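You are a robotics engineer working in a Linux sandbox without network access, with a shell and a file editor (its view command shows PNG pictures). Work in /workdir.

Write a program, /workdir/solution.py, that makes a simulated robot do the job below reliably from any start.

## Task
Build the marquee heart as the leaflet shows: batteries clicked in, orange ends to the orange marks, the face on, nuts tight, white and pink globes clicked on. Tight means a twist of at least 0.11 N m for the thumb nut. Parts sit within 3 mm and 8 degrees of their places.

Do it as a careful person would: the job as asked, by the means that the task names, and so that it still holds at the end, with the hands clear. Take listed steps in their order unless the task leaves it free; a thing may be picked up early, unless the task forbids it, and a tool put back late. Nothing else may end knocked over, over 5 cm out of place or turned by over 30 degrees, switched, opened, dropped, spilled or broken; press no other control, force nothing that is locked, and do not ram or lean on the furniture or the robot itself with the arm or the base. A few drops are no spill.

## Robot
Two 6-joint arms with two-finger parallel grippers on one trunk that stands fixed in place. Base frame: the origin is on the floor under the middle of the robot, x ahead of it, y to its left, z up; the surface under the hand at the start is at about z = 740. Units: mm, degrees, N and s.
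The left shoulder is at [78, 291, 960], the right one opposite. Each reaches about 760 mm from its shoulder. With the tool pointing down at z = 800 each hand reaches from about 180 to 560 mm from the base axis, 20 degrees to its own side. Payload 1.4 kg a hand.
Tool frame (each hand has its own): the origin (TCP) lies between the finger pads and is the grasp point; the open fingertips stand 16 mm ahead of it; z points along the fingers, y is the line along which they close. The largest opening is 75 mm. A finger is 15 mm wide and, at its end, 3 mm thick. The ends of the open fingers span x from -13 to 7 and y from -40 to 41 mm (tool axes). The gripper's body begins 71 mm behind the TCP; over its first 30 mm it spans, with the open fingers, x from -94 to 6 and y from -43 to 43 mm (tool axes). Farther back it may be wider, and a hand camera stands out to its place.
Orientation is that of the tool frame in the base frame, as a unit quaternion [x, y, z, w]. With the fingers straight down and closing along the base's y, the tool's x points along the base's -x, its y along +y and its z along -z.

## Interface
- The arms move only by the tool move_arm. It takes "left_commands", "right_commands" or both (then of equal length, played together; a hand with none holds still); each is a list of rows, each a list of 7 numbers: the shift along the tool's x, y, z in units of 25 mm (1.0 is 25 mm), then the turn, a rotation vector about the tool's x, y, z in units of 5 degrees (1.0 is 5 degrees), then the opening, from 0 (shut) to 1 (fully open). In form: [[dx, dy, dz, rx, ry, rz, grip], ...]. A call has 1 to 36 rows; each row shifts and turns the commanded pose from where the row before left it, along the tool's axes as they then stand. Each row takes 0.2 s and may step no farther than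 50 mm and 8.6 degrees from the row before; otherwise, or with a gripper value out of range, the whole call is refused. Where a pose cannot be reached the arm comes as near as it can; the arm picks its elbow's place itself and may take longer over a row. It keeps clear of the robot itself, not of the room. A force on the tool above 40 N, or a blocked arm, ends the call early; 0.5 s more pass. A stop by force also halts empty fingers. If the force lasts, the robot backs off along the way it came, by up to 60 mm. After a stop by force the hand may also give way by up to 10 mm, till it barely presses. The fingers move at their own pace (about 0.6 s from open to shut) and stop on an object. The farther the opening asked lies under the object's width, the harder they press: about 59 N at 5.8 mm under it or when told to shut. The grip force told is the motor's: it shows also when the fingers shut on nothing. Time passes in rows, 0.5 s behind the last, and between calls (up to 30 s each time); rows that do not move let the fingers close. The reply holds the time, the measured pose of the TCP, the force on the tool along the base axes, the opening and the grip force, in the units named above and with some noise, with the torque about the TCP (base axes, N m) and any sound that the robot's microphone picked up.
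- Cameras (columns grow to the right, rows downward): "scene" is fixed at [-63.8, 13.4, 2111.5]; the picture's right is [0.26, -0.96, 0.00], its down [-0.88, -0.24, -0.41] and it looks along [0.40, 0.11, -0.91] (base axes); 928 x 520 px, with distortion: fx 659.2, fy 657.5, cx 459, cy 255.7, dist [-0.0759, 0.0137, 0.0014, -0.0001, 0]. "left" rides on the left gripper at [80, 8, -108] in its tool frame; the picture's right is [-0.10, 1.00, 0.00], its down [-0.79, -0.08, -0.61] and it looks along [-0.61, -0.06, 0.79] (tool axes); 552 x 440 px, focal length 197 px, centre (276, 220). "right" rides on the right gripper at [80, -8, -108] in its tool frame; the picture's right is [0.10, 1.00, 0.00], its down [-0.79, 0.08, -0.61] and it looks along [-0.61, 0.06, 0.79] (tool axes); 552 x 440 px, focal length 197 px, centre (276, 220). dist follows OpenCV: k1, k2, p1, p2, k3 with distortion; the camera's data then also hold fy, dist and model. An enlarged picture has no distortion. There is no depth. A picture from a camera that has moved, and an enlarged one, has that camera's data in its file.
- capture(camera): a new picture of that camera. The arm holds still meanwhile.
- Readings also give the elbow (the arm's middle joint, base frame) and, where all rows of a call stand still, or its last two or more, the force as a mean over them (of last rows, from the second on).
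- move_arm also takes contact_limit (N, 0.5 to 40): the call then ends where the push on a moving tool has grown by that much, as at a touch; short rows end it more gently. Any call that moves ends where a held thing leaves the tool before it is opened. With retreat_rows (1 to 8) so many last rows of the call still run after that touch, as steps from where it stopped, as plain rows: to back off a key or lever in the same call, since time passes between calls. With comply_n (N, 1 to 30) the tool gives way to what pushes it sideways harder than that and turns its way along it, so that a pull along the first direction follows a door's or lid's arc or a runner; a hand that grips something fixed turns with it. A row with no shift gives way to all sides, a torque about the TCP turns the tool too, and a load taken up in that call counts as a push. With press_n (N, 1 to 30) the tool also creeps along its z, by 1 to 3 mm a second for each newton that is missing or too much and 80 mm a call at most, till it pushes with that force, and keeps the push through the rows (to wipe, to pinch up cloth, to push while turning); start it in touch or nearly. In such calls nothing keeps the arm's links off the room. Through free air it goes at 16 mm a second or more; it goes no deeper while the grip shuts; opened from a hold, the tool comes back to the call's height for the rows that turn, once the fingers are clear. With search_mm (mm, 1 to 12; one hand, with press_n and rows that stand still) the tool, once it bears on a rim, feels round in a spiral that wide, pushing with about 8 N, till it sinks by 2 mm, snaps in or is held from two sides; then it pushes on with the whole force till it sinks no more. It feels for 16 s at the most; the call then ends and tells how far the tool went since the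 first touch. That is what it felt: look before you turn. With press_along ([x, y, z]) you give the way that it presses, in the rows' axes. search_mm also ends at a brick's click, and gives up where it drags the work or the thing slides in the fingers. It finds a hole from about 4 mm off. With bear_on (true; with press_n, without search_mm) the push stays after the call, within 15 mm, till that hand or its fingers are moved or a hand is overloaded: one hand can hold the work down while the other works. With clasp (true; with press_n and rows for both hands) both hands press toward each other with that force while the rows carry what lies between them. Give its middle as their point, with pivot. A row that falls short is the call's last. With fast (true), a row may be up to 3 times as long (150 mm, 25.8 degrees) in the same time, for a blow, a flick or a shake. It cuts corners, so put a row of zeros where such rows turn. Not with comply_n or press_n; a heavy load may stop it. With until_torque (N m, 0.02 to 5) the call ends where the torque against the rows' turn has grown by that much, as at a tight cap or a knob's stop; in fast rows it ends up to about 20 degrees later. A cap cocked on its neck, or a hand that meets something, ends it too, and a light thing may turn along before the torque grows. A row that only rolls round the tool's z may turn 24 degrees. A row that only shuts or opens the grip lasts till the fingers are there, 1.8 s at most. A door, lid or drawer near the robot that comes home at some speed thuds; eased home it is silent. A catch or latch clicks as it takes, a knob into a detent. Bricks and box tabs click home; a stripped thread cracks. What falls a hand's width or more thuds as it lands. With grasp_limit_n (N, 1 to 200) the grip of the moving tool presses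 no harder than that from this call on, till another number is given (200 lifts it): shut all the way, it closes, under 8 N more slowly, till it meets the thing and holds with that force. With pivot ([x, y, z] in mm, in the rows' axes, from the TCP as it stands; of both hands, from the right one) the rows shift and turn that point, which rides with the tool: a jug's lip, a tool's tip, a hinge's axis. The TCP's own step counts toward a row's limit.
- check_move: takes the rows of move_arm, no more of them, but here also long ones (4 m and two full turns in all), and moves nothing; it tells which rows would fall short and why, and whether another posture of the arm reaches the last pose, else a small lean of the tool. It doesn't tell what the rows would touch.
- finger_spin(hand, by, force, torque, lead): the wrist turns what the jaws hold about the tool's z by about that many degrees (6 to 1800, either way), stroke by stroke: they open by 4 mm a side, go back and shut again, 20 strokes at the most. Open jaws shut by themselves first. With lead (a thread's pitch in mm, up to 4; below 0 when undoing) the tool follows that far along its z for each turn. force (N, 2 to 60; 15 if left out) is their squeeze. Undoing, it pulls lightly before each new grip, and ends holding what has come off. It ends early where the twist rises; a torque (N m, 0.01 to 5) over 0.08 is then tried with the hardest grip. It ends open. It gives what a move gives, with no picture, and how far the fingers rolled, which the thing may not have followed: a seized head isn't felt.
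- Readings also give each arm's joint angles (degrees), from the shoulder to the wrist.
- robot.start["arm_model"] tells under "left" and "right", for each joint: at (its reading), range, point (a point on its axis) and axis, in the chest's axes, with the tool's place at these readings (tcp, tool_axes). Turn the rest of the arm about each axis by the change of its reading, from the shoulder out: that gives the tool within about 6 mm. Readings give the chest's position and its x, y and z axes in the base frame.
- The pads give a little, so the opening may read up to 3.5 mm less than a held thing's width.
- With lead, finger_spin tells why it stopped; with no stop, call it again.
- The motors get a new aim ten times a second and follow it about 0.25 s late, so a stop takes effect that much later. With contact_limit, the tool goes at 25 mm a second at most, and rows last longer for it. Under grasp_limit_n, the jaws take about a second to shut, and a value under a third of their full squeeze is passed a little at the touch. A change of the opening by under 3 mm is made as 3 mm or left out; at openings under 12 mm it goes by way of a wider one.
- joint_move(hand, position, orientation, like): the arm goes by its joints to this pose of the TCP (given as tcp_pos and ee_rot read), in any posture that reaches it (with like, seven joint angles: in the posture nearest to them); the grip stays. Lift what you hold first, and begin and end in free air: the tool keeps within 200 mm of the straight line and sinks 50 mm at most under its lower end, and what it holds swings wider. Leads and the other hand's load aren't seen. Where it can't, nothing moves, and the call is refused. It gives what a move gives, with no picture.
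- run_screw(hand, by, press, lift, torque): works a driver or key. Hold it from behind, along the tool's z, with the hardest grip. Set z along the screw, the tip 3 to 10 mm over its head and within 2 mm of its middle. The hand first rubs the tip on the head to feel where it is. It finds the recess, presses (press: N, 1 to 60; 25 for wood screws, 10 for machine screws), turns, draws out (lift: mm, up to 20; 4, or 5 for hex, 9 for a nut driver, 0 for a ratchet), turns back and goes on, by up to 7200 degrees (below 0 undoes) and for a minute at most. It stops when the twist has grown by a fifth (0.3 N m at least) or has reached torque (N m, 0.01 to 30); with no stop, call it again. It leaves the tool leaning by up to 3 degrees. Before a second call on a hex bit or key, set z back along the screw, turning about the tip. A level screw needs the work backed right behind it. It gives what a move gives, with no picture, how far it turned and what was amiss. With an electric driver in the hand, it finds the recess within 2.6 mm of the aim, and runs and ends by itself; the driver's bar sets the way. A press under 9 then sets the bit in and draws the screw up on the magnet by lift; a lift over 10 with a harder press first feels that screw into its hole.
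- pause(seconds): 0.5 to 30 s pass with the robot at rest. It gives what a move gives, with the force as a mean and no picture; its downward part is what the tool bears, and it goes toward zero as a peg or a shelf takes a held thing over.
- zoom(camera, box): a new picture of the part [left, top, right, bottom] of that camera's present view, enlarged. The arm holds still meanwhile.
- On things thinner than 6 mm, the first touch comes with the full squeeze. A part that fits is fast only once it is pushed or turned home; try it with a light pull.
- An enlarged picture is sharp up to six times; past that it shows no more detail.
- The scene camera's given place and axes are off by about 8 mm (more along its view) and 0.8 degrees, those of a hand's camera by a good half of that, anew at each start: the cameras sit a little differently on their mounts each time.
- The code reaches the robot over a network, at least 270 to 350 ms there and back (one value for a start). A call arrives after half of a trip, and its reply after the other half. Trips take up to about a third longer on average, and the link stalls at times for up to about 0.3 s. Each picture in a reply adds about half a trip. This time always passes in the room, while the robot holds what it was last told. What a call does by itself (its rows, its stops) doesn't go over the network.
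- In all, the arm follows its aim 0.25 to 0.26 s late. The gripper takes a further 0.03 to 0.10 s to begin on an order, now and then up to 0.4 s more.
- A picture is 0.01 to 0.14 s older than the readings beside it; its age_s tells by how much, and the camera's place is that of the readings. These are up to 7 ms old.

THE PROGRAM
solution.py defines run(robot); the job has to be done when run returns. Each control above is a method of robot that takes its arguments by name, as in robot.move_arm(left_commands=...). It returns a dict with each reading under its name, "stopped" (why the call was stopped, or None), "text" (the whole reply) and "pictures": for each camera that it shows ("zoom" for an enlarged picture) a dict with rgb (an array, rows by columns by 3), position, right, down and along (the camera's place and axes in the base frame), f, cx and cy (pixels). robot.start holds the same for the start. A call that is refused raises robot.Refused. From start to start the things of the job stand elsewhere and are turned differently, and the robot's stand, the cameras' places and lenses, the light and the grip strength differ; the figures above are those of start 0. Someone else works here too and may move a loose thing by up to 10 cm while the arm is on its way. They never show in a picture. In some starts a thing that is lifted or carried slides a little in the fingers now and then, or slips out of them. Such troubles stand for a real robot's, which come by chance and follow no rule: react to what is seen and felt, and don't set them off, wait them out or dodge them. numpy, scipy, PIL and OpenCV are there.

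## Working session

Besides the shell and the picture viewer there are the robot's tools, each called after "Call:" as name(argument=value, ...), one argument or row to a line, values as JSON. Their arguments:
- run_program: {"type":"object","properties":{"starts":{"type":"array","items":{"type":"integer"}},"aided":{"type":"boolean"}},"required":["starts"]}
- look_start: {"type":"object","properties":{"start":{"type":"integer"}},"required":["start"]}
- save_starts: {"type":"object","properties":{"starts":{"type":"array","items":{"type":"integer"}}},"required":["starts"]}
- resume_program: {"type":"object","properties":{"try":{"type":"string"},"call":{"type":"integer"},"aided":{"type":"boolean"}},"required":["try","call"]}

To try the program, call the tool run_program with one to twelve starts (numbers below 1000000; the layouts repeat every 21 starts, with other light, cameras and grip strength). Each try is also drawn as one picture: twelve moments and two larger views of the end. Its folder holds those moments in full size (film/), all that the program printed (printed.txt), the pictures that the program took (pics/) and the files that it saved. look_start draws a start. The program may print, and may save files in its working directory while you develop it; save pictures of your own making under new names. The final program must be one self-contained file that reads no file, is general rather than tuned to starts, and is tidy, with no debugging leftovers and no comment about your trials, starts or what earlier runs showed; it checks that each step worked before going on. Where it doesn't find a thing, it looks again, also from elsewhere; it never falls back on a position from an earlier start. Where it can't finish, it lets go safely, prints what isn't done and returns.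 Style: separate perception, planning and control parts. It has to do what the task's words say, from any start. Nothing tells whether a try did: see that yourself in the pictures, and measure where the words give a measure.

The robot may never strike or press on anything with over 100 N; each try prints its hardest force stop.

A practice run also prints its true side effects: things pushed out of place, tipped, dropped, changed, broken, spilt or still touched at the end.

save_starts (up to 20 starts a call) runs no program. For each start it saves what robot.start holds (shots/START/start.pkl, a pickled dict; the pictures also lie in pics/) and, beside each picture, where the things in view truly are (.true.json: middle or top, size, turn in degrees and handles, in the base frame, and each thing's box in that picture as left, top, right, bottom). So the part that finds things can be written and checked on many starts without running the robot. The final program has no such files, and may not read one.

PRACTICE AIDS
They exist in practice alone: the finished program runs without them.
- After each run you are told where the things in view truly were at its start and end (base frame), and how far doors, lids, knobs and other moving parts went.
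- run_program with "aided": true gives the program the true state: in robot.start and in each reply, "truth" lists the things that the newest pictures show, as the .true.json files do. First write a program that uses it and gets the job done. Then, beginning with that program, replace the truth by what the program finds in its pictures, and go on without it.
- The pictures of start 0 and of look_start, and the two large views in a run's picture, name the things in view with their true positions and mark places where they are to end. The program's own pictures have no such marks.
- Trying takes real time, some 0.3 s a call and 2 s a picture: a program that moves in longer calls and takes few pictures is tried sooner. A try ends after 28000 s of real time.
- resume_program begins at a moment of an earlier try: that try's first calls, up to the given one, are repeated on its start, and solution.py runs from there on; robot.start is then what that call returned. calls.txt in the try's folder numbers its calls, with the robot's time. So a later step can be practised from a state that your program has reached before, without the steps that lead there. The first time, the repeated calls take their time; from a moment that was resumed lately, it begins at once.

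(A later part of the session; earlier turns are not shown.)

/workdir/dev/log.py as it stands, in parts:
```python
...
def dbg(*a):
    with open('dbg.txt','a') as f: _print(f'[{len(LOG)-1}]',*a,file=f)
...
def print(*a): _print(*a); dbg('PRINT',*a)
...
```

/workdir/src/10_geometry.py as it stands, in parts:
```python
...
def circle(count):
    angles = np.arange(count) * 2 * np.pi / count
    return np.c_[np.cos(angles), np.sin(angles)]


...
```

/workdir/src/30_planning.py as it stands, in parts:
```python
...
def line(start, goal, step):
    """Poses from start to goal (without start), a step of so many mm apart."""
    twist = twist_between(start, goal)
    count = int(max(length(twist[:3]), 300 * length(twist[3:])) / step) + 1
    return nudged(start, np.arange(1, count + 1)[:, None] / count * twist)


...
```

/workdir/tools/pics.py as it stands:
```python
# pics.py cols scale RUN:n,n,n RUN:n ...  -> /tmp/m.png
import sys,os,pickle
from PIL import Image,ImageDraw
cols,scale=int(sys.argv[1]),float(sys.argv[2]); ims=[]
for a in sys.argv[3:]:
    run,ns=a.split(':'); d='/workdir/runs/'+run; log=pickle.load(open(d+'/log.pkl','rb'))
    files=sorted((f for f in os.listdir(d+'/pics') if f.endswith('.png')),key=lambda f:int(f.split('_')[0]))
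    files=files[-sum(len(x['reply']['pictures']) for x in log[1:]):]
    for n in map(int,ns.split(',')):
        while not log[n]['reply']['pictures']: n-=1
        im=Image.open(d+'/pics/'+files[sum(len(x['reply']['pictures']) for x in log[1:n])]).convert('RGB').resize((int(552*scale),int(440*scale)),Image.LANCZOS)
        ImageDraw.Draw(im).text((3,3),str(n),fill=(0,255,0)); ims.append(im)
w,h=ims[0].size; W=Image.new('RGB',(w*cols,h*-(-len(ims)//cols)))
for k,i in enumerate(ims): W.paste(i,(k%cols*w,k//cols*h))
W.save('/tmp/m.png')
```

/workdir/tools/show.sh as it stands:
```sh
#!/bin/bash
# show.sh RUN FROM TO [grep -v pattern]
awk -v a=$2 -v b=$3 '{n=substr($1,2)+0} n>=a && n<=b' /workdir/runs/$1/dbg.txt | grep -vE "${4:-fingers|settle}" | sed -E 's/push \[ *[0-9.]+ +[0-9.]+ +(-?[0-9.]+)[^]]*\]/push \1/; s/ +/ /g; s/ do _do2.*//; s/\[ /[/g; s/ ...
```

```bash
cd /workdir && python - <<'E'
import pickle,numpy as np,glob,collections,re
np.set_printoptions(precision=1,suppress=True,linewidth=200)
known=('z of','mean force','_tcp_pos','_ee_rot','_ft_force','_wrist_torque','_grip_width','_grasp_force','_joint angles','_elbow','time','text','pictures','stopped','truth','chest position','chest axes','heard')
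for d in sorted(glob.glob('runs/023_*')):
    L=pickle.load(open(d+'/log.pkl','rb')); ev=[]
    for n,e in enumerate(L[1:],1):
        ev+=[(n,k,v) for k,v in e['reply'].items() if not k.endswith(known)]
    m=np.array([np.linalg.norm(e['move']['miss'][:3]) for e in L if 'move' in e])
    fr={h:np.degrees([e['move']['friction'] for e in L if 'move' in e and e['move']['hand']==h][-1]).round(2).tolist() for h in('left','right')}
    print(d[-3:],len(ev),[n for n,_,_ in ev][:12],np.percentile(m,[50,75]),fr['left'])
    if d[-3:]=='326':
        for n,k,v in ev[:8]: print('    ',n,k[:5],str(v)[:230])
for run,h,a,b in (('326','right',440,490),('333','left',425,455),('326','left',660,700),('321','left',405,445)):
    L=pickle.load(open(f'runs/023_start{run}/log.pkl','rb')); print(run)
    for n in range(a,b):
        m=L[n].get('move')
        if m and m['hand']==h: print(' ',n,len(L[n]['args'][h+'_commands']),np.degrees(m['q']).round().astype(int),'lag',np.degrees(m['aim']-m['q']),'miss',m['miss'][:3],L[n]['reply'][h+'_ft_force'])
E
```

```text
315 400 [5, 6, 8, 9, 11, 12, 14, 15, 17, 18, 20, 21] [2.6 5.4] [0.21, 0.5, 0.32, 0.19, 0.26, 0.27]
318 452 [5, 6, 8, 9, 11, 12, 14, 15, 17, 18, 20, 21] [2.2 3.6] [0.23, 0.62, 0.37, 0.39, 0.33, 0.32]
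319 324 [5, 6, 8, 9, 11, 12, 14, 15, 17, 18, 20, 21] [2.  3.1] [0.2, 0.61, 0.37, 0.21, 0.32, 0.21]
321 376 [5, 6, 8, 9, 11, 12, 14, 15, 17, 18, 20, 21] [1.6 2.4] [0.24, 0.59, 0.33, 0.23, 0.32, 0.24]
322 347 [5, 6, 8, 9, 11, 12, 14, 15, 17, 18, 20, 21] [1.8 3.1] [0.18, 0.69, 0.34, 0.27, 0.34, 0.25]
326 395 [5, 6, 8, 9, 11, 12, 14, 15, 17, 18, 20, 21] [2.5 4.2] [0.2, 0.7, 0.32, 0.33, 0.32, 0.16]
     5 2.00  
     6 taken 
     8 2.00  
     9 taken 
     11 2.00  
     12 taken 
     14 2.00  
     15 taken 
330 299 [5, 6, 8, 9, 11, 12, 14, 15, 17, 18, 20, 21] [2.1 3.1] [0.23, 0.69, 0.26, 0.23, 0.39, 0.21]
331 298 [5, 6, 8, 9, 11, 12, 14, 15, 17, 18, 20, 21] [2.2 3.1] [0.15, 0.74, 0.26, 0.31, 0.28, 0.31]
332 307 [5, 6, 8, 9, 11, 12, 14, 15, 17, 18, 20, 21] [1.9 3.1] [0.23, 0.71, 0.39, 0.37, 0.22, 0.23]
333 1945 [5, 6, 8, 9, 11, 12, 14, 15, 17, 18, 20, 21] [2.2 3.2] [0.25, 0.62, 0.49, 0.06, 0.42, 0.36]
334 326 [5, 6, 8, 9, 11, 12, 14, 15, 17, 18, 20, 21] [1.8 2.8] [0.12, 0.67, 0.34, 0.3, 0.28, 0.34]
335 357 [5, 6, 8, 9, 11, 12, 14, 15, 17, 18, 20, 21] [1.9 3. ] [0.21, 0.62, 0.37, 0.34, 0.34, 0.22]
326
  440 3 [  42   51   72   57    7 -101] lag [-0.2 -1.4  3.7 -2.9  0.9 -0.8] miss [3.  4.8 8.3] [-0.7, -0.4, -0.5]
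  447 22 [  41   51   72   58    7 -101] lag [-0.5 -2.   3.9 -2.6  0.3 -1. ] miss [4.3 0.9 4.5] [0.6, 1.0, -0.3]
  449 3 [  42   51   71   58    7 -101] lag [-0.  -1.4  3.7 -2.9  0.8 -0.8] miss [3.4 4.1 8.1] [-0.5, -2.1, -0.5]
  455 16 [  41   52   70   58    7 -101] lag [-0.5 -2.1  4.2 -2.9  0.2 -1.3] miss [4.1 1.  4.7] [2.8, 3.1, -0.4]
  457 3 [  42   52   70   58    7 -101] lag [-0.2 -1.5  3.7 -2.7  0.7 -1.2] miss [2.3 4.9 6.7] [8.5, 4.6, -1.0]
  462 6 [  42   52   70   58    7 -101] lag [-0.6 -2.   3.8 -2.6  0.4 -1.2] miss [2.4 2.5 4.3] [4.9, 4.8, -1.6]
  464 3 [  42   53   68   59    7 -101] lag [ 0.  -1.5  4.3 -3.3  0.9 -0.9] miss [4.6 4.1 9.8] [-1.6, -2.8, -0.2]
  469 6 [  42   53   69   59    7 -101] lag [-0.4 -2.   3.8 -2.5  0.4 -1.1] miss [1.6 3.6 3.8] [2.8, 3.0, 0.5]
  471 7 [  42   52   59   70    6 -100] lag [-0.3 -2.5  3.9 -2.7  0.3 -0.6] miss [3.4 3.3 4.4] [0.3, 0.5, -0.9]
  474 13 [  7  33 104  67  17 -73] lag [-1.1  1.7  1.1 -1.4  0.  -1. ] miss [1. 5. 9.] [-0.6, 1.3, 1.0]
  476 15 [  8  11 134  34  -1  11] lag [-1.3  1.3  1.5 -2.2  0.1 -1.2] miss [0.8 4.1 6.8] [1.0, 0.7, 1.4]
  478 4 [  8  14 136  29  -1  11] lag [-1.3  1.8  1.  -2.1  0.7 -1.7] miss [-0.8  4.4  7.1] [-0.2, 0.6, 2.0]
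  479 6 [  8  19 137  22  -1  11] lag [-1.2  1.8  1.1 -2.2  0.7 -1.7] miss [0.4 4.4 6.9] [-0.2, 0.6, 1.7]
  480 2 [  8  19 137  22  -1  11] lag [-1.1  1.6  1.1 -2.   0.7 -1.5] miss [0.4 3.6 6.1] [0.2, 1.1, 2.1]
  481 2 [  8  19 137  22  -1  11] lag [-1.1  1.6  1.1 -2.   0.7 -1.5] miss [0.3 3.6 6.1] [-0.2, 0.6, 0.5]
  482 6 [  8  11 134  33  -1  11] lag [-0.9  0.3  0.4 -1.2  0.7 -1.3] miss [1.6 2.9 6.8] [-0.5, 0.0, -0.8]
  483 10 [-24 -16 107  76  -1   0] lag [-1.2  0.1  1.5 -1.7  0.4 -1.2] miss [-1.9  4.7  7.8] [2.4, 0.6, 1.2]
333
  443 25 [-44  23 123  33   8  86] lag [-1.9 -0.1  0.3  1.   0.6 -1.9] miss [ 7.3  5.4 -5.2] [0.1, 1.6, 1.2]
  445 30 [-19  24 120  37  -7 -81] lag [-1.1 -1.5  1.6 -0.4 -0.1 -1.6] miss [ 7.5  4.3 -2.4] [0.5, -0.4, -0.6]
  447 4 [-20  28 122  31  -7 -81] lag [-1.5 -0.9  1.9 -0.7 -0.1 -1.8] miss [ 6.   4.7 -3.6] [0.5, 0.1, 1.0]
  448 5 [-20  32 123  26  -7 -81] lag [-1.4 -0.6  2.  -1.   0.4 -1.8] miss [ 6.1  5.2 -2.6] [1.1, 0.9, 2.8]
  449 2 [-20  32 123  26  -7 -81] lag [-1.4 -1.9  1.9 -1.   0.1 -1.8] miss [ 6.1  5.  -2.4] [3.5, -0.2, -1.5]
  450 2 [-20  31 123  26  -7 -81] lag [-1.2 -1.8  1.7 -0.9 -0.1 -1.6] miss [ 4.5  4.3 -2.4] [2.7, -0.5, -1.5]
  451 7 [-20  24 120  36  -7 -81] lag [-1.2 -1.9  1.  -0.3  0.  -1.5] miss [ 6.3  3.3 -1.7] [0.1, -0.4, -2.0]
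  452 8 [-34  14 127  29  18 -78] lag [-1.2 -0.4  0.5  0.7  0.7 -0.9] miss [ 3.3  3.3 -5.1] [0.1, 0.3, 0.8]
  454 26 [-44  24 121  36   6  82] lag [-1.3  0.1  0.7  0.2 -0.1 -1.2] miss [ 4.7  2.9 -2.9] [2.8, -0.5, 0.8]
326
  665 23 [-25  40  95  41   7 -50] lag [-0.4 -0.1 -1.6  1.5  0.5 -0.5] miss [-3.3  6.1 -3.1] [3.5, -1.1, -0.4]
  667 3 [-25  40  96  40   7 -50] lag [-0.5  1.1 -2.1  1.6  0.2 -0.2] miss [-2.6  4.1 -4.3] [2.0, -0.8, 0.4]
  673 16 [-25  39  97  39   7 -49] lag [-0.3  0.5 -2.5  2.2  0.4 -0.8] miss [-3.7  6.1 -2.4] [2.8, -1.7, -1.5]
  675 3 [-25  39  97  39   7 -50] lag [-0.6  1.4 -2.6  1.9  0.4 -0.4] miss [-4.4  4.5 -4.1] [1.1, -0.2, 0.6]
  680 6 [-25  39  97  40   7 -49] lag [-0.3  0.2 -2.1  1.6  0.3 -0.6] miss [-4.8  6.5 -2.9] [1.7, -0.6, -0.8]
  682 3 [-25  39  98  39   7 -49] lag [-0.6  1.1 -2.2  1.4 -0.2 -0.3] miss [-4.8  3.2 -4.3] [0.6, -0.9, 1.7]
  687 6 [-24  38  98  39   6 -49] lag [-0.5  0.2 -2.1  2.   0.7 -0.8] miss [-3.5  6.4 -3. ] [2.7, -2.3, -1.1]
  689 7 [-23  32  98  45   6 -48] lag [-0.4  0.6 -3.4  2.1  0.2 -0.1] miss [-5.7  6.9 -3.5] [-0.6, -0.2, -1.7]
  692 16 [-30  58  54  41 -14  27] lag [-0.6  3.2 -4.6  1.9 -0.3  0.2] miss [-5.6  7.9 -0.3] [-3.0, 0.9, 1.3]
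  694 10 [-34  61  55  35  11 -15] lag [-0.7  2.7 -4.   2.3  0.6 -0.5] miss [-3.5  7.1 -2.5] [1.0, 0.3, -0.3]
  696 3 [-34  62  56  33  12 -16] lag [-0.5  2.2 -3.3  1.7  0.2 -0.2] miss [-1.4  4.5 -0. ] [5.8, -3.7, 0.6]
  697 5 [-34  65  58  29  11 -15] lag [-0.4  2.1 -3.4  1.3 -0.1  0.1] miss [-4.7  4.4 -1.4] [-2.9, 1.5, 1.0]
  698 2 [-34  65  58  29  12 -16] lag [-0.4  2.2 -3.4  1.8  0.2 -0.2] miss [-3.5  4.7 -1.1] [0.2, -0.2, 0.9]
  699 2 [-34  65  58  29  11 -15] lag [-0.4  1.9 -2.9  1.4 -0.2 -0.1] miss [-3.7  3.8 -1.7] [-5.1, 3.3, 0.8]
321
  409 16 [-17  28 115  37   1 -88] lag [ 0.6  0.1  0.  -0.2 -0.1  0. ] miss [-1.2 -1.7  2.7] [-0.4, -0.2, -0.7]
  411 2 [-17  28 115  36   1 -87] lag [ 0.5  1.4 -0.8  0.  -0.1  0.4] miss [-0.3 -2.4  2.8] [-3.0, 0.3, 0.9]
  416 6 [-17  28 115  37   1 -88] lag [ 0.5 -0.1  0.3 -0.5  0.4  0.1] miss [-1.4 -3.   2.8] [3.1, -1.5, -0.9]
  418 7 [-17  22 111  46   0 -88] lag [ 0.3  0.2 -1.   0.5  0.1  0.4] miss [-1.3 -0.1  2.3] [0.6, 0.3, -2.1]
  421 12 [ 26 -16 108  76   1   0] lag [-0.3  0.2  0.3 -0.3  0.1 -0.2] miss [-2.4  0.2  2. ] [3.2, -0.9, 2.0]
  425 21 [-41  64  54  15   2  -4] lag [-0.   1.6 -1.3  0.2 -0.4  0.4] miss [-1.3 -1.4  6.5] [-8.5, 7.6, 0.6]
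  427 4 [-41  67  54  13   2  -4] lag [ 0.3  1.  -0.  -0.9 -0.   0.3] miss [-0.7 -1.5  4.9] [-4.1, 2.1, 0.5]
  428 6 [-41  69  55   9   2  -4] lag [ 0.2  1.5 -0.1 -0.1 -0.1  0.1] miss [-0.  -1.2  6.7] [-0.7, -0.1, 1.7]
  429 2 [-41  69  55   9   2  -4] lag [ 0.3  1.5 -0.9  0.4 -0.1  0. ] miss [ 0.1 -1.1  6.3] [-4.8, 4.9, 0.7]
  430 2 [-41  69  55   9   2  -4] lag [ 0.3  1.5 -0.9  0.4 -0.4  0.4] miss [ 0.1 -1.1  6.4] [-6.2, 5.3, 2.2]
  431 6 [-41  65  53  16   2  -4] lag [ 0.3 -0.8 -0.1 -0.  -0.1  0.2] miss [-1.  -1.3 -0.2] [-6.9, 5.1, -0.9]
  432 20 [ 25 -16 108  76   1  -1] lag [-0.   0.2  0.  -0.2  0.2  0. ] miss [-1.7 -1.5  1.4] [1.1, -0.8, 0.7]
  436 20 [-40  65  52  16  -1  -1] lag [-0.1  0.9 -0.1 -0.4 -0.4  0.4] miss [ 0.6 -1.4  4.5] [-4.9, 4.5, 0.5]
  438 4 [-40  67  55  12  -1  -1] lag [-0.1  1.1 -0.1  0.1 -0.1  0.2] miss [-0.2 -0.5  2.6] [-7.8, 7.7, 2.7]
  439 5 [-40  70  54  10  -1  -1] lag [ 0.1  0.9  0.  -1.   0.1 -0. ] miss [-0.2 -0.1  3.2] [-4.7, 4.3, 1.0]
  440 2 [-40  70  55   9  -1  -1] lag [ 0.3  0.9  0.3 -0.3 -0.4  0.3] miss [ 0.3 -0.6  2.5] [0.6, -1.7, 1.3]
  441 2 [-40  70  55   9  -1  -1] lag [ 0.2  0.9  0.  -0.3 -0.4  0.1] miss [ 0.2 -0.6  2.2] [-4.8, 4.6, 1.5]
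  443 6 [-40  66  54  15  -1  -1] lag [ 0.1 -1.  -0.4 -0.1  0.1  0. ] miss [-2.7  0.5 -4.6] [-1.5, 1.4, -1.4]
```

```bash
cd /workdir && cat > tools/missplot.py <<'E'
import pickle,numpy as np,sys,re,cv2
rows=[]
for run in sys.argv[2:]:
    L=pickle.load(open(f'/workdir/runs/{run}/log.pkl','rb')); N=int(sys.argv[1]); s=1400/N
    im=np.full((200,1400,3),255,np.uint8)
    for v in(-10,-5,0,5,10): cv2.line(im,(0,100-8*v),(1400,100-8*v),(200,200,200) if v else (0,0,0))
    for k,n in re.findall(r'===== (.*) call (\d+)',open(f'/workdir/runs/{run}/dbg.txt').read()):
        x=int(int(n)*s); cv2.line(im,(x,0),(x,200),(150,150,150)); cv2.putText(im,k[0]+k[-1],(x,12),0,.4,(0,0,0))
    for n,e in enumerate(L[:N]):
        m=e.get('move')
        if m:
            for v,c in zip(m['miss'][:3],((0,0,255),(0,160,0),(255,0,0))): cv2.circle(im,(int(n*s),int(100-8*v)),2,c,-1)
            cv2.line(im,(int(n*s),192),(int(n*s),199),(0,0,0) if m['hand']=='left' else (0,200,255))
    cv2.putText(im,run,(0,185),0,.5,(0,0,0)); rows.append(im)
cv2.imwrite('/tmp/m.png',np.vstack(rows))
E
python tools/missplot.py 900 023_start326 023_start333 023_start318 023_start330 023_start319
```

```text
(no output)
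```

View /tmp/m.png

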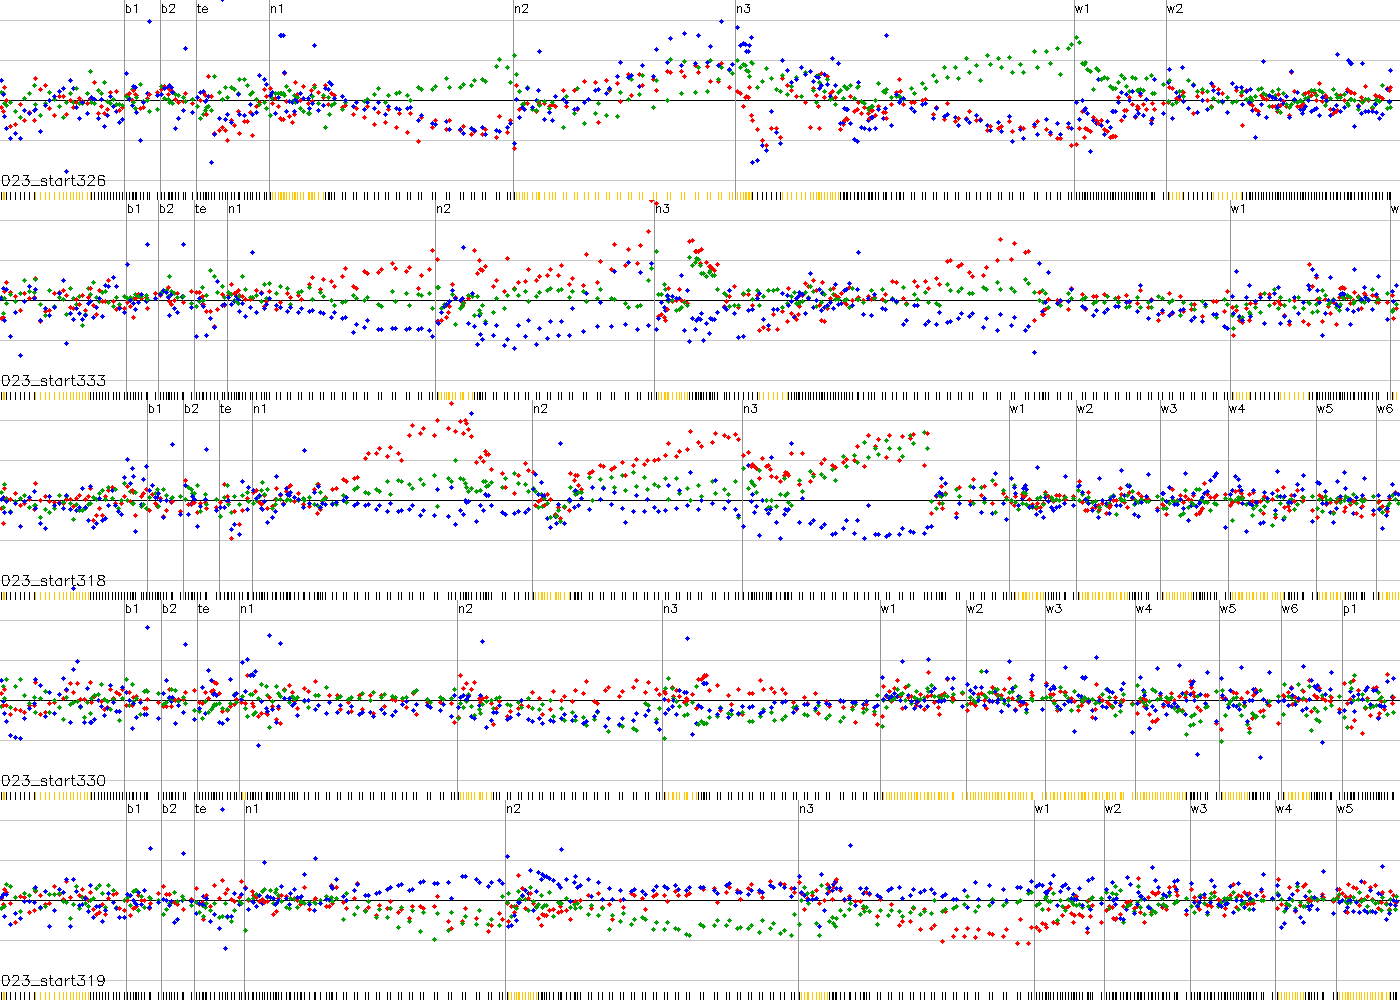

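```bash
cd /workdir && grep -n "^2[0-9][0-9]" runs/023_start318/calls.txt | sed -n 20,28p | cut -c1-260; python - <<'E'
import pickle,numpy as np
from scipy.spatial.transform import Rotation as R
np.set_printoptions(precision=1,suppress=True,linewidth=200)
def integ(P,rows,mode):
    p,Q=P[:3,3].copy(),P[:3,:3].copy()
    for r in rows:
        r=np.array(r)
        if mode in(1,2,3): r=r.round(mode)
        d,w=r[:3]*25,np.radians(r[3:6]*5); T=R.from_rotvec(w).as_matrix()
        if mode=='euler': T=R.from_euler('xyz',w).as_matrix()
        if mode=='after': d=T@d
        if mode=='mid': d=R.from_rotvec(w/2).as_matrix()@d
        p+=Q@d; Q=Q@T
    return p,Q
for run,a,b in(('318',215,290),('326',205,328),('326',365,468),('326',590,688),('333',190,278),('319',540,660),('330',200,290)):
    L=pickle.load(open(f'runs/023_start{run}/log.pkl','rb')); ms=[n for n in range(a,b) if 'move' in L[n]]; a,b=ms[0],ms[-1]; h=L[a]['move']['hand']
    rows=sum((L[n]['args'].get(h+'_commands',[]) for n in range(a+1,b+1)),[]); P=L[a]['move']['pose']
    e=np.mean([L[n]['move']['miss'] for n in ms[-4:]],0)-np.mean([L[n]['move']['miss'] for n in ms[:4]],0)
    p0,Q0=integ(P,rows,0); print(run,len(rows),'drift',e[:3],np.degrees(e[3:]),*[f'{m}:{integ(P,rows,m)[0]-p0}' for m in(2,3,'after','mid','euler')])
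E
```

```text
219:219 450.9 s move_arm
220:220 452.3 s move_arm
221:221 457.5 s move_arm
222:222 457.8 s zoom
223:223 459.2 s move_arm
224:224 461.4 s move_arm
225:225 466.4 s move_arm
226:226 467.8 s move_arm
227:227 469.2 s move_arm
318 524 drift [ 6.7  1.5 -0.8] [-0.  -0.1  0.1] 2:[-0.5  8.6  5.5] 3:[0.4 0.  0.9] after:[-21.3   5.2  12.1] mid:[-10.7   2.7   6. ] euler:[ 1.9 -2.8 -3.6]
326 16 drift [-4.3  4.6 -4.1] [-0.1 -0.   0.2] 2:[ 0.4 -0.3  0.2] 3:[ 0. -0.  0.] after:[12.2 -2.2  4.8] mid:[ 6.1 -1.2  2.4] euler:[ 0.1 -0.2 -0.8]
326 603 drift [2.8 3.9 7. ] [-0.3 -0.2 -0.5] 2:[-10.6  11.9  -3.4] 3:[-0.3  0.6 -1. ] after:[-29.3 -14.4  27.4] mid:[-14.6  -7.4  13.6] euler:[ 1.2  3.  -9.2]
326 618 drift [-3.7  2.9 -2.5] [-0.  -0.1  0. ] 2:[-6.8  4.   5.4] 3:[0.7 0.1 0.1] after:[-22.    8.8  15.4] mid:[-11.    4.4   7.7] euler:[ 2.8 -3.4  4.9]
333 535 drift [ 1.8 -0.6 -2.3] [-0.1  0.6 -0.4] 2:[ 10.  -13.1   7. ] 3:[ 0.3 -0.3 -1. ] after:[-24.1  15.8  20.2] mid:[-12.1   8.1  10. ] euler:[ 1.4 -2.7 -3.6]
319 789 drift [-4.3  0.9 -1. ] [ 0.3  0.5 -0.4] 2:[21.  27.9  6.6] 3:[0.7 0.1 0.3] after:[-29.7   7.3  16.3] mid:[-14.9   3.6   8.1] euler:[ 0.  -1.  -2.9]
330 565 drift [-1.3 -0.5  0.1] [-0.2 -0.1 -0. ] 2:[  2.3  -0.1 -16.6] 3:[-0.2 -0.6  0.3] after:[-10.5  28.2  10.3] mid:[-5.3 14.1  5.2] euler:[ 0.3 -0.3 -0.2]
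```

```bash
cd /workdir && cat dev/load.py | head -60; W=150 tools/show.sh 023_start321 700 722 'offset|push|measure'; W=150 tools/show.sh 023_start321 1114 1126 'offset|push|measure';  W=150 tools/show.sh 021_start224 854 866 'offset|push|measure'; python tools/pics.py 3 0.8 023_start321:706,713,1118 021_start224:858,865 021_start227:1156
```

```text
import glob as _g
for _f in sorted(_g.glob('/workdir/src/*.py')): exec(compile(open(_f).read(),_f,'exec'))
import pickle, json, time, os, sys
from PIL import Image
np.set_printoptions(precision=2,suppress=True,linewidth=200)
def load_run(run,calibrated=False):
    d='/workdir/runs/'+run; log=pickle.load(open(d+'/log.pkl','rb')); st=log[0]['reply']
    models={h:ArmModel(h,st) for h in ('left','right')}; views=[]
    for n,e in enumerate(log):
        if 'view' in e:
            if calibrated is True or calibrated is False or n in calibrated: views.append(load_view(run,log,n,None if calibrated else models))
    return log,models,views
def load_view(run,log,n,models=None):
    e=log[n]; w=e['view']; (k,p),=e['reply']['pictures'].items(); p=dict(p)
    files=sorted((f for f in os.listdir(f'/workdir/runs/{run}/pics') if f.endswith('.png')),key=lambda f:int(f.split('_')[0]))
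    files=[f for f in files if int(f.split('_')[0])>0]; i=sum(len(x['reply']['pictures']) for x in log[1:n])
    p['rgb']=np.array(Image.open(f'/workdir/runs/{run}/pics/{files[i]}'))
    if models: m=models[w['hand']]
    else: m=ArmModel(w['hand'],log[0]['reply']); m.errors=w['errors']
    v=View(p,grey_of(np.array(Image.open(f'/workdir/runs/{run}/pics/000_{m.hand}.png'))),m,w['q'],w['slack'],w['opening']); v.n=n; v.tag=e['tag']; v.truth=e['reply'].get('truth'); v.run=run; return v
def sheet(images,out,cols=3,scale=1.0):
    h,w=images[0].shape[:2]; images=[np.ascontiguousarray(i if i.ndim==3 else np.dstack([i]*3)).astype(np.uint8) for i in images]
    images=[cv2.resize(i,(int(w*scale),int(h*scale)),interpolation=cv2.INTER_AREA) for i in images]
    images+=[images[0]*0]*(-len(images)%cols)
    Image.fromarray(np.vstack([np.hstack(images[i:i+cols]) for i in range(0,len(images),cols)])).save(out)
RUNS=['011_start%d'%s for s in (0,3,8,17,26,31,35)]
def draw(v,items,others=()):
    im=np.ascontiguousarray(v.rgb.copy())
    for kind,pose in items:
        p,n,w=SHAPES[kind].edges(v,pose,others)
        for u in v.project(p): cv2.circle(im,tuple(np.round(u*8).astype(int)),8,(0,255,0),-1,cv2.LINE_AA,3)
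    return im
def true_heart(log,name):
    t=[t for t in log[0]['reply']['truth'] if name in t['name']][0]
    return frame(about(Z,t['yaw']*DEG),at_height(t['centre'],TABLE))
def calib_run(r):
    log,M,V=load_run(r); S={'box':[],'face':[]}; raw=[]
    for v in V:
        if v.tag in('box','face'):
            s=find_heart(v,v.tag,pos(true_heart(log,v.tag)),120); raw.append(round(s.share,2))
            if s.share>0.5: S[v.tag].append(s)
    P=calibrate(list(M.values()),list(S.values()))
    for v in V: v.place()
    S={k:[fit([v],SHAPES[k],p,spread_of(3,3,1,1)) for v in V if v.tag==k] for k,p in zip(S,P)}
    P=calibrate(list(M.values()),list(S.values()))
    for v in V: v.place()
    return log,M,V,S,P,raw
def cal_run(r):
    log,M,V=load_run(r); E,P=pickle.load(open('/workdir/dev/CAL.pkl','rb'))[r]
    for h in M: M[h].errors=E[h]
    for v in V: v.place()
    return log,M,V,P
CRUNS=[r for r in RUNS if not r.endswith('t8')]
import io,zlib,re
def thaw(f):
    class U(pickle.Unpickler):
        def persistent_load(s,k): return None if k=='@robot' else {} if k=='@list' else globals()[k]
    return U(io.BytesIO(zlib.decompress(open('/workdir/runs/'+f if f[0]!='/' else f,'rb').read()))).load()
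def states(r): return sorted(_g.glob(f'/workdir/runs/{r}/state_*'),key=lambda f:int(f.split('_')[-1][:-4]))
def log_of(r): return pickle.load(open(f'/workdir/runs/{r}/log.pkl','rb'))
[702] fingers 35.0 -> 34.6 0.1
[704] refresh white globe True [399.8 396.1 753.7] ax [-.49 .87 -.07] q.95 1 true [398.0, 396.0, 752.0] tilt 91 yaw 33.0
[704] plan white globe L pick [397.5 400.5 760.7] ax [.31 -.59 -.74] place [394. 400.2 764.] ax [.65 -.46 -.61] rest az 1
[704] plan white globe L pick [397.5 400.5 760.7] ax [.31 -.59 -.74] place [394. 400.2 764.] ax [.65 -.46 -.61] rest az 1
[706] refresh white globe True [398.9 396.3 751.2] ax [-.52 .86 -0.] q.93 2 true [398.0, 396.0, 752.0] tilt 91 yaw 33.0
[710] settle [.89 .08 6.03] [-.25 -0.1 -.02]
[711] fingers 0 -> 22.8 27.2
[713] hold [-4.1 0.3 13.6] ax [-.96 -0. -.28] q.92 n87 true [398.0, 396.0, 784.0] tilt 91 yaw 33.0
[715] hold [-4.2 0. 13.5] ax [-.96 -.02 -.27] q.94 n85 true [401.0, 397.0, 778.0] tilt 4 yaw 160.0
[718] fingers 35.0 -> 34.6 0.1
[720] refresh white globe True [402.6 394.2 759.9] ax [-.73 .36 .59] q.88 1 true [398.0, 398.0, 756.0] tilt 0 yaw 160.0
[720] plan white globe L pick [397.9 396.6 766.6] ax [.47 -.23 -.85] place [398.8 398. 767.8] ax [.19 -.33 -.92] rest az 1
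[720] plan white globe L pick [397.9 396.6 766.6] ax [.47 -.23 -.85] place [398.8 398. 767.8] ax [.19 -.33 -.92] rest az 1
[722] refresh white globe True [400.9 394.8 760.1] ax [-.73 .36 .58] q.92 2 true [398.0, 398.0, 756.0] tilt 0 yaw 160.0
[1114] fingers 35.0 -> 35.3 0.0
[1116] refresh pink globe True [394.5 -327.3 752.7] ax [.01 -1. -.08] q.97 1 true [394.0, -320.0, 752.0] tilt 91 yaw -179.0
[1116] plan pink globe R pick [394.6 -332.2 759.7] ax [-.01 .67 -.74] place [386.4 -16.7 772.] ax [.61 .51 -.61] rest az 1
[1116] plan pink globe R pick [394.6 -332.2 759.7] ax [-.01 .67 -.74] place [386.4 -16.7 772.] ax [.61 .51 -.61] rest az 1
[1118] refresh pink globe True [393.9 -326.6 754.1] ax [0. -1. -.05] q.97 2 true [394.0, -320.0, 752.0] tilt 91 yaw -179.0
[1122] settle [2.08 -.57 5.66] [.23 -.62 -.07]
[1123] fingers 0 -> 22.8 25.3
[1125] hold [-4.6 -0.8 15.1] ax [-.78 -.01 -.63] q.99 n90 true [394.0, -320.0, 785.0] tilt 91 yaw -179.0
[854] fingers 35.0 -> 34.8 0.1
[856] refresh pink globe True [390.8 -328.4 752.3] ax [-0.5 -.87 -.04] q.98 1 true [392.0, -325.0, 752.0] tilt 91 yaw 153.0
[856] plan pink globe R pick [388.7 -332.6 759.5] ax [.29 .57 -.77] place [387.3 -333.6 764.] ax [.51 .61 -.61] rest az 1
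[856] plan pink globe R pick [388.7 -332.6 759.5] ax [.29 .57 -.77] place [387.3 -333.6 764.] ax [.51 .61 -.61] rest az 1
[858] refresh pink globe True [390.3 -329.4 754.] ax [-.49 -.87 -.05] q.97 2 true [392.0, -325.0, 752.0] tilt 91 yaw 153.0
[862] settle [7.59 -.07 12.] [1.52 -1.74 -.56]
[863] fingers 0 -> 22.2 21.8
[865] hold [-8. -0.6 19.9] ax [-.56 .08 -.83] q.99 n80 true [390.0, -324.0, 779.0] tilt 74 yaw 21.0
```

View /tmp/m.png

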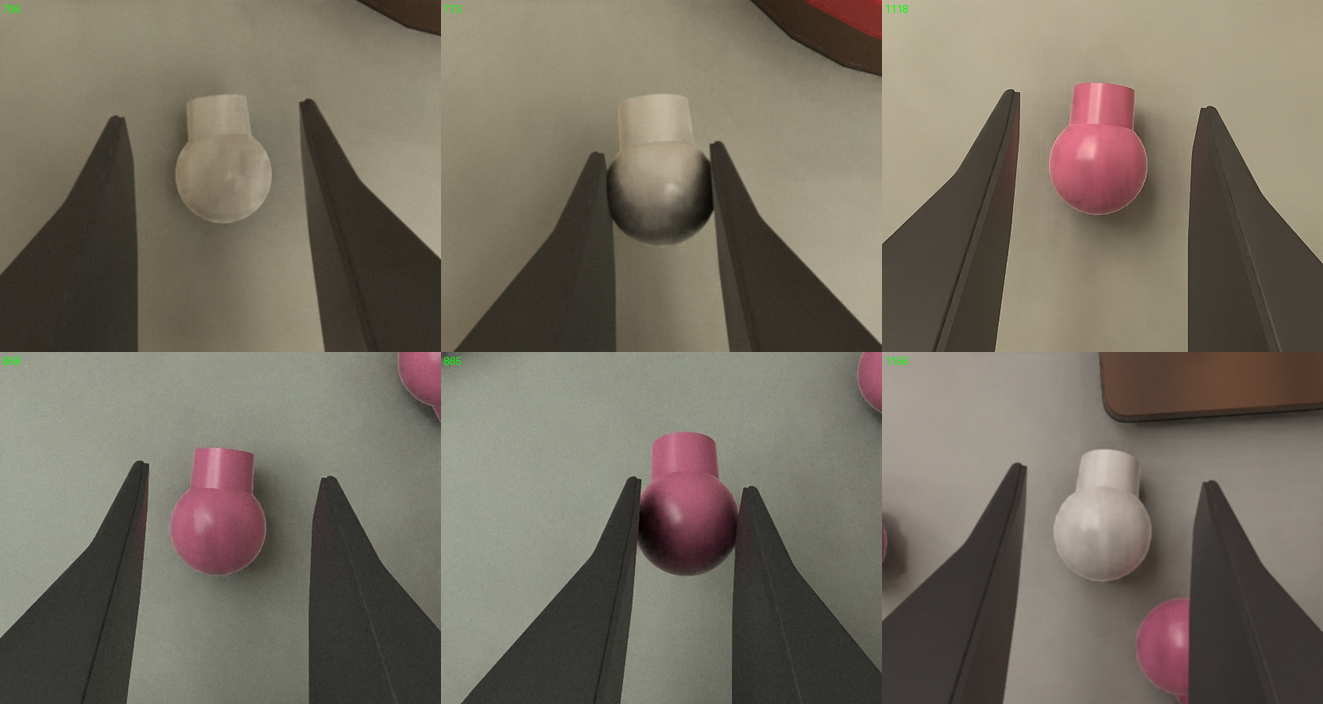

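```bash
cd /workdir && python - <<'E'
import glob,re,sys,pickle,numpy as np
np.set_printoptions(precision=1,suppress=True,linewidth=200)
num=lambda s:np.array(re.findall(r'-?\d+\.?\d*',s),float)
R=[]
for d in sorted(glob.glob('/workdir/runs/02[13]_*')):
    L=open(d+'/dbg.txt').read().split('\n'); G=pickle.load(open(d+'/log.pkl','rb'))
    for i,l in enumerate(L):
        if ' settle ' in l and 'refresh' in L[i-1] and 'True' in L[i-1] and 'globe' in L[i-1]:
            n=int(l[1:l.index(']')]); mv=G[n]['move']; v=num(L[i-1].split('True')[1]); P=mv['pose']
            if abs(v[5])<.35: R.append((np.degrees(np.arcsin(P[2,0])),mv['miss'][2],P[2,3]-v[2]+12.6,G[n]['reply'][mv['hand']+'_ft_force'][2],int(d[-3:]),n,*np.degrees(mv['q']),v[2]))
R=np.array(R)
for lo in range(-56,50,7):
    S=R[(R[:,0]>=lo)&(R[:,0]<lo+7)]
    if len(S): print(lo,len(S),'miss z',np.percentile(S[:,1],[10,50,90]),'h',np.percentile(S[:,2],[10,50,90]),'F',np.percentile(S[:,3],[10,50,90]))
print(R[R[:,0]>36][np.argsort(R[R[:,0]>36][:,0])][-22:])
E
```

```text
-56 14 miss z [-0.7 -0.3  0.6] h [16.1 16.7 17.7] F [-1.3  1.5  2. ]
-49 48 miss z [-0.9  0.1  1.3] h [16.9 17.8 19.1] F [-1.1  1.2  3. ]
-42 27 miss z [-1.4 -0.   1.9] h [17.5 18.9 20.9] F [-0.7  0.8  3.3]
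-35 18 miss z [-1.4  0.1  1.4] h [18.2 19.5 20.7] F [-1.2  0.5  1.6]
-28 12 miss z [-0.3  0.3  1.5] h [19.5 20.2 21.8] F [0.3 0.9 1.7]
-21 8 miss z [-1.8  0.5  1.1] h [18.7 21.  21.5] F [-0.1  1.   2. ]
-14 8 miss z [-2.  -0.6  1.3] h [18.8 20.2 22.1] F [0.3 0.9 1.8]
-7 21 miss z [-0.4  0.4  1.4] h [20.6 21.4 22.5] F [-1.7  0.9  1.9]
0 34 miss z [-0.8  0.3  1.1] h [20.3 21.4 22.3] F [-1.2  0.8  1.6]
7 9 miss z [-1.1 -0.1  1.7] h [20.  21.1 22.9] F [-1.1  1.3  2.1]
14 5 miss z [-0.4  0.5  1.2] h [20.6 21.5 22.3] F [0.  1.4 1.5]
21 24 miss z [-1.2 -0.2  0.6] h [19.6 20.7 21.4] F [-2.   0.8  1.7]
28 20 miss z [-0.5 -0.   0.8] h [19.8 20.4 21.1] F [-1.3  0.9  2.2]
35 106 miss z [-0.5  0.6  3. ] h [19.3 20.5 22.7] F [-1.3  1.8  5. ]
42 2 miss z [5.7 5.8 6. ] h [25.2 25.4 25.6] F [4.9 5.9 6.9]
[[  40.     1.    20.8    2.   331.  1000.    -4.1   67.9   65.1   46.5   36.5   84.1  755.3]
 [  40.1    0.5   20.2    2.4  219.  1205.   -32.3   39.6  128.4    9.6   39.1   87.7  753.8]
 [  40.1   -0.1   19.7    1.7  335.   763.    26.    54.6   96.6   51.9  -30.8  -56.5  754.8]
 [  40.1    1.7   21.4    2.9  212.  1223.   -29.3   44.1  118.8   20.4   41.1   93.   755.1]
 [  40.2    2.4   22.2    6.9  212.   680.    35.5   38.4  133.8   17.5  -41.   -82.1  753. ]
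 [  40.2    1.8   21.5    1.9  333.  1088.   -27.1   52.   102.5   48.5   34.4   58.6  753.2]
 [  40.3    2.2   21.9    3.5  331.   855.    -4.    67.6   66.3   45.7   36.7   84.6  753. ]
 [  40.3    0.3   20.1    3.2  212.  1169.   -29.1   43.3  121.2   17.2   41.2   93.7  755.7]
 [  40.3    3.5   23.2    6.4  322.  1099.   -49.3   38.9  133.1   -0.9   39.8  102.1  753.2]
 [  40.3    1.5   21.2    5.1  319.   974.   -53.1   41.6  125.7   29.    34.9   62.1  753.3]
 [  40.5    3.1   22.8   12.8  335.  1298.   -32.    35.1  143.5    4.5   38.2   87.   753. ]
 [  40.6    1.    20.7    3.1  224.   901.    51.4   46.3  110.2   25.8  -39.2  -87.   761.7]
 [  40.8    2.3   21.9    5.   334.  1083.   -31.2   40.3  128.6   12.    41.7   90.9  754.2]
 [  40.8    2.8   22.6    3.7  330.   698.   -27.5   54.8   96.    51.3   37.1   56.   754.3]
 [  41.     2.7   22.3    4.6  224.   576.    27.7   55.8   93.6   52.5  -36.   -53.   752. ]
 [  41.2    3.5   23.2    4.7  331.   682.    25.6   55.9   94.    53.6  -36.8  -55.9  751.3]
 [  41.4    4.7   24.4    3.9  332.  1138.   -25.8   58.2   88.2   53.4   36.3   53.6  753.4]
 [  41.5    3.    22.6    3.5  335.   821.   -23.9   55.    95.8   50.4   34.9   54.2  754.1]
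 [  41.7    4.6   24.3    3.3  326.   869.    26.3   58.6   88.5   57.5  -34.   -52.7  752.2]
 [  42.    11.8   31.5    7.8  224.   862.   -31.4   40.8  123.9   18.7   42.9   88.2  754. ]
 [  42.     6.    25.6    7.2  321.   710.    40.9   48.7  108.9   34.3  -38.7  -74.9  751.2]
 [  42.2    5.6   25.2    4.6  321.  1122.   -27.3   56.4   93.3   55.1   36.7   55.8  754.1]]
```

```bash
cd /workdir; W=130 tools/show.sh 023_start335 100 135 'measure|settle' | sed -n '/battery 2/,$p' | head -48; W=130 tools/show.sh 023_start335 135 235 'measure|settle|push|fingers|offset' | head -40
```

```text
[101] ===== battery 2 call 101 t 215.9
[101] plan battery L pick [283.3 -24.6 769.3] ax [-0. -0. -1.] place [398.7 144.4 766.7] ax [.09 -0. -1.] last
[103] refresh battery True [288.9 -25.7 755.1] ax [1. .02 .02] q.98 1 true [286.0, -25.0, 755.0] tilt 10 yaw 0.0
[103] plan battery L pick [283.6 -25.8 767.] ax [.02 0. -1.] place [398.7 144.4 766.7] ax [.09 -0. -1.] last
[105] refresh battery True [289.2 -24.9 756.3] ax [1. -0. 0.] q.88 2 true [286.0, -25.0, 755.0] tilt 10 yaw 0.0
[108] fingers 0 -> 12.7 41.0
[110] hold [-7.1 0.2 13.9] ax [-1. -0. .03] q1.00 n62 true [287.0, -24.0, 793.0] tilt 9 yaw 1.0
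[112] hold [-7.1 0.3 13.8] ax [-1. 0. .03] q1.00 n62 true [393.0, 136.0, 780.0] tilt 5 yaw -90.0
[114] offset [0.1 -0.1 15.]
[115] offset [0.9 -0.4 6.5]
[116] push -3. off [0.6 -0.6 0.] F [0.4 -0.8 3.5] M [-.04 0. .08] w 12.7
[116] offset [0.6 -0.6 6.5]
[117] push -10 off [0.2 -0.8 5.5] F [-2.1 0.8 13.3] M [-.04 .13 .01] w 12.7
[118] push -17 off [-0.3 -0.6 4.8] F [1.5 -1.2 20.1] M [.05 .22 0.] w 12.7
[119] push -23 off [-3.1 0.5 3.] F [-0.4 -0.7 27.4] M [-.03 .19 .04] w 12.7
[120] push -28 off [-5.4 0.9 -0.7] F [1.2 -1.6 31.4] M [-.05 .24 -.04] w 12.7
[121] push 0 off [1.1 -0.5 6.3] F [-1.2 0.3 3.2] M [-.03 .04 .01] w 12.7
[123] hold [-7.1 0.3 13.9] ax [-1. .01 .04] q1.00 n62 true [395.0, 139.0, 779.0] tilt 5 yaw -89.0
[125] offset [-0.9 0.7 14.5]
[126] offset [-0.9 -0. 6.3]
[127] push -3. off [-1.1 -0.2 0.3] F [-1. 0.1 2.3] M [.03 -.04 .01] w 12.7
[127] offset [-1.1 -0.2 6.5]
[128] push -10 off [-1.8 -0.4 5.6] F [0.8 0. 13.2] M [.03 .21 0.] w 12.7
[129] push -17 off [-2.4 -0.5 4.7] F [1.1 -1.2 21.4] M [-.04 .18 -.01] w 12.7
[130] push -23 off [-5.2 0.9 2.7] F [-0.6 -0.1 27.3] M [0. .14 .05] w 12.7
[131] push -28 off [-6.9 1.5 -1.2] F [-0.4 0.1 32.] M [-0.1 .17 0.] w 12.7
[132] push 0 off [-1. -0.2 6.3] F [0.6 -1.4 4.1] M [-.04 .08 -.02] w 12.7
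[132] FAILED it doesn't click in < click_in persist
[132] PRINT battery 2: it doesn't click in
[133] fingers 0 -> 12.7 40.8
[136] hold [-7.2 0.2 13.9] ax [-1. .01 .04] q1.00 n62 true [287.0, -23.0, 780.0] tilt 10 yaw 2.0
[141] refresh battery True [289.5 -24.4 753.9] ax [1. -0. -0.] q.99 1 true [285.0, -24.0, 755.0] tilt 11 yaw 0.0
[141] plan battery L pick [284.5 -24.3 765.9] ax [-0. -0. -1.] place [398.6 145.1 766.7] ax [.09 -0. -1.] last
[141] plan battery L pick [284.5 -24.3 765.9] ax [-0. -0. -1.] place [398.6 145.1 766.7] ax [.09 -0. -1.] last
[143] refresh battery True [289.2 -24.1 753.6] ax [1. -0. -0.] q.99 2 true [285.0, -24.0, 755.0] tilt 11 yaw 0.0
[148] hold [-5.3 0.2 10.8] ax [-1. 0. -.01] q1.00 n62 true [287.0, -21.0, 795.0] tilt 11 yaw 0.0
[150] hold [-5.3 0.2 10.8] ax [-1. .01 -.01] q.97 n62 true [392.0, 139.0, 782.0] tilt 7 yaw -90.0
[156] hold [-5.2 0.2 10.7] ax [-1. .01 -0.] q1.00 n62 true [394.0, 144.0, 780.0] tilt 7 yaw -90.0
[167] hold [-5.2 0.2 10.7] ax [-1. .01 -0.] q1.00 n62 true [394.0, 142.0, 781.0] tilt 7 yaw -90.0
[176] FAILED it doesn't click in < click_in persist
[176] PRINT battery 2: it doesn't click in
[180] hold [-5.2 0.2 10.7] ax [-1. 0. -0.] q.96 n62 true [285.0, -21.0, 779.0] tilt 11 yaw 0.0
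[185] refresh battery True [290.6 -22.7 754.1] ax [1. -0. -0.] q1.00 1 true [286.0, -22.0, 755.0] tilt 13 yaw 0.0
[222] SEARCH battery () [[291.0, -23.0, 754.0]]
[222] plan battery L pick [287.6 -22.7 766.1] ax [-0. -0. -1.] place [400.2 143.4 766.7] ax [0. 0. -1.] last
[223] plan battery L pick [287.6 -22.7 766.1] ax [-0. -0. -1.] place [400.2 143.4 766.7] ax [0. 0. -1.] last
[225] refresh battery True [290.7 -22.3 753.7] ax [1. -0. -0.] q.99 2 true [286.0, -22.0, 755.0] tilt 13 yaw 0.0
[231] hold [-2.2 0.2 12.2] ax [-1. -0. -0.] q1.00 n69 true [285.0, -20.0, 793.0] tilt 11 yaw 0.0
[233] hold [-2.1 0.2 12.] ax [-1. 0. .01] q1.00 n69 true [394.0, 144.0, 781.0] tilt 11 yaw -90.0
```

```bash
cd /workdir && W=130 tools/show.sh 023_start335 233 246 'measure|settle|fingers'; cat > tools/clicks.py <<'E'
import glob,re,sys,numpy as np
num=lambda s:np.array(re.findall(r'-?\d+\.?\d*',s),float)
for d in sorted(sum((glob.glob(f'/workdir/runs/{b}_*') for b in sys.argv[1:]),[])):
    L=open(d+'/dbg.txt').read().split('\n'); step=''; out=[]; gl=[]
    for i,l in enumerate(L):
        if '=====' in l: step=l.split('=====')[1].split('call')[0].strip()
        if ' hold ' in l and 'ax' in l: h=num(l.split('hold')[1])
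        if 'SOUND' in l and 'snap' in l:
            p=[x for x in L[i:i+3] if ' push ' in x]
            f=f"{-num(p[0].split('push')[1])[2]:.0f}" if p else '?'
            q=[x for x in L[i-2:i] if ' push ' in x]; F=f"{num(q[-1].split(' F ')[1])[2]:.0f}" if q else '?'
            if 'batt' in step: out.append(f"{f}(>{F} x{h[0]:.0f})")
            else: gl.append(f)
    print(d[-3:],*out,'| globes',*gl)
E
python tools/clicks.py 021 023
```

```text
[233] hold [-2.1 0.2 12.] ax [-1. 0. .01] q1.00 n69 true [394.0, 144.0, 781.0] tilt 11 yaw -90.0
[235] offset [-1. 1. 12.4]
[236] offset [-0. -0.1 13.6]
[237] offset [0.6 -0.4 4.2]
[238] push -3. off [0.5 -0.4 0.] F [-0.9 -0.6 3.] M [-.04 -.02 -.02] w 12.7
[238] offset [0.5 -0.4 4.3]
[239] push -10 off [-0.7 -1.5 1.8] F [-0.1 -0.2 10.7] M [-.03 .05 .02] w 12.7
[240] SOUND snap
[240] push -17 off [-1.2 -1.7 -2.6] F [1.7 -2. 16.8] M [-.14 0. -.02] w 12.7
[241] push 0 off [0.3 -1.6 -1.4] F [0.5 0.3 0.] M [-.04 .04 -.02] w 12.7
[245] inspect [-1.4 0.4 0.7 -1.7 -0.7 -0.] true [395.0, 141.0, 754.0] tilt 11 yaw -90.0
[245] ===== the face call 245 t 448.6
[245] plan face L pick [335.3 526.8 763.] ax [0. 0. -1.] place [331.1 206. 789.8] ax [0. 0. -1.] last
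210 10(>3 x-2) 28(>27 x-6) | globes
211 17(>11 x-0) 10(>4 x-1) | globes 17 17 17 17 17 17 17 17 17 17 17 17
212 10(>4 x-3) 10(>3 x-4) | globes 17 17 17 17 17 10 17 17 17 17 17 17
213 10(>3 x-3) 10(>2 x0) | globes 10 17 17 10 17 17 17 17 17 17 17
215 10(>4 x-2) 17(>9 x-2) | globes 17 17 17 17 17 17 17 17 17 10 17 17
216 | globes
217 10(>4 x-0) 17(>12 x1) | globes
219 10(>3 x-2) 10(>3 x-1) | globes 17 17 17 17 17 17 17 17 17 17 17 17
221 17(>12 x-1) 10(>4 x-0) | globes
223 10(>4 x-4) 17(>9 x-1) | globes 17 17 17 17 17 17 17 17 17 17 10 17
224 10(>4 x-1) 10(>4 x-3) | globes 17 17 17 17 17 17 17 10 17 17 17 17
227 17(>11 x-2) 10(>3 x-1) | globes 17 10 17 17 17 17 17 17 17 17 17 17
315 10(>3 x-2) 10(>3 x-4) | globes
318 10(>3 x-3) 17(>9 x-0) | globes 10 17 17 17 17 17 17 10 17 10 17
319 10(>2 x-3) 10(>3 x-4) | globes 17 17 17 17 17 17 17 17 17 17 17 17
321 10(>3 x-4) 10(>4 x-2) | globes 17 17 17 17 17 17 17 17 17 17 10 17
322 10(>3 x-3) 10(>4 x-1) | globes 17 17 17 17 17 17 17 10 17 17 17 17
326 10(>2 x-1) 10(>4 x1) | globes 17 17 17 17 17 17 17 17 10 17 17 17
330 23(>16 x-2) 17(>9 x-3) | globes 17 17 17 17 17 10 17 17 17 17 17 17
331 10(>3 x-2) 10(>4 x-4) | globes 17 17 17 17 17 17 10 17 17 17 17 17
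332 10(>2 x-3) 17(>10 x-4) | globes 17 17 17 17 17 17 17 17 10 17 17 17
333 10(>2 x-1) 10(>4 x-2) | globes 17 17 17 17 17
334 10(>2 x-2) 10(>3 x-3) | globes 17 17 10 17 17 17 17 17 17 17 17 10
335 10(>3 x-2) 17(>11 x-2) | globes 17 17 17 17 17 17 17 17 17 17 17 17
```

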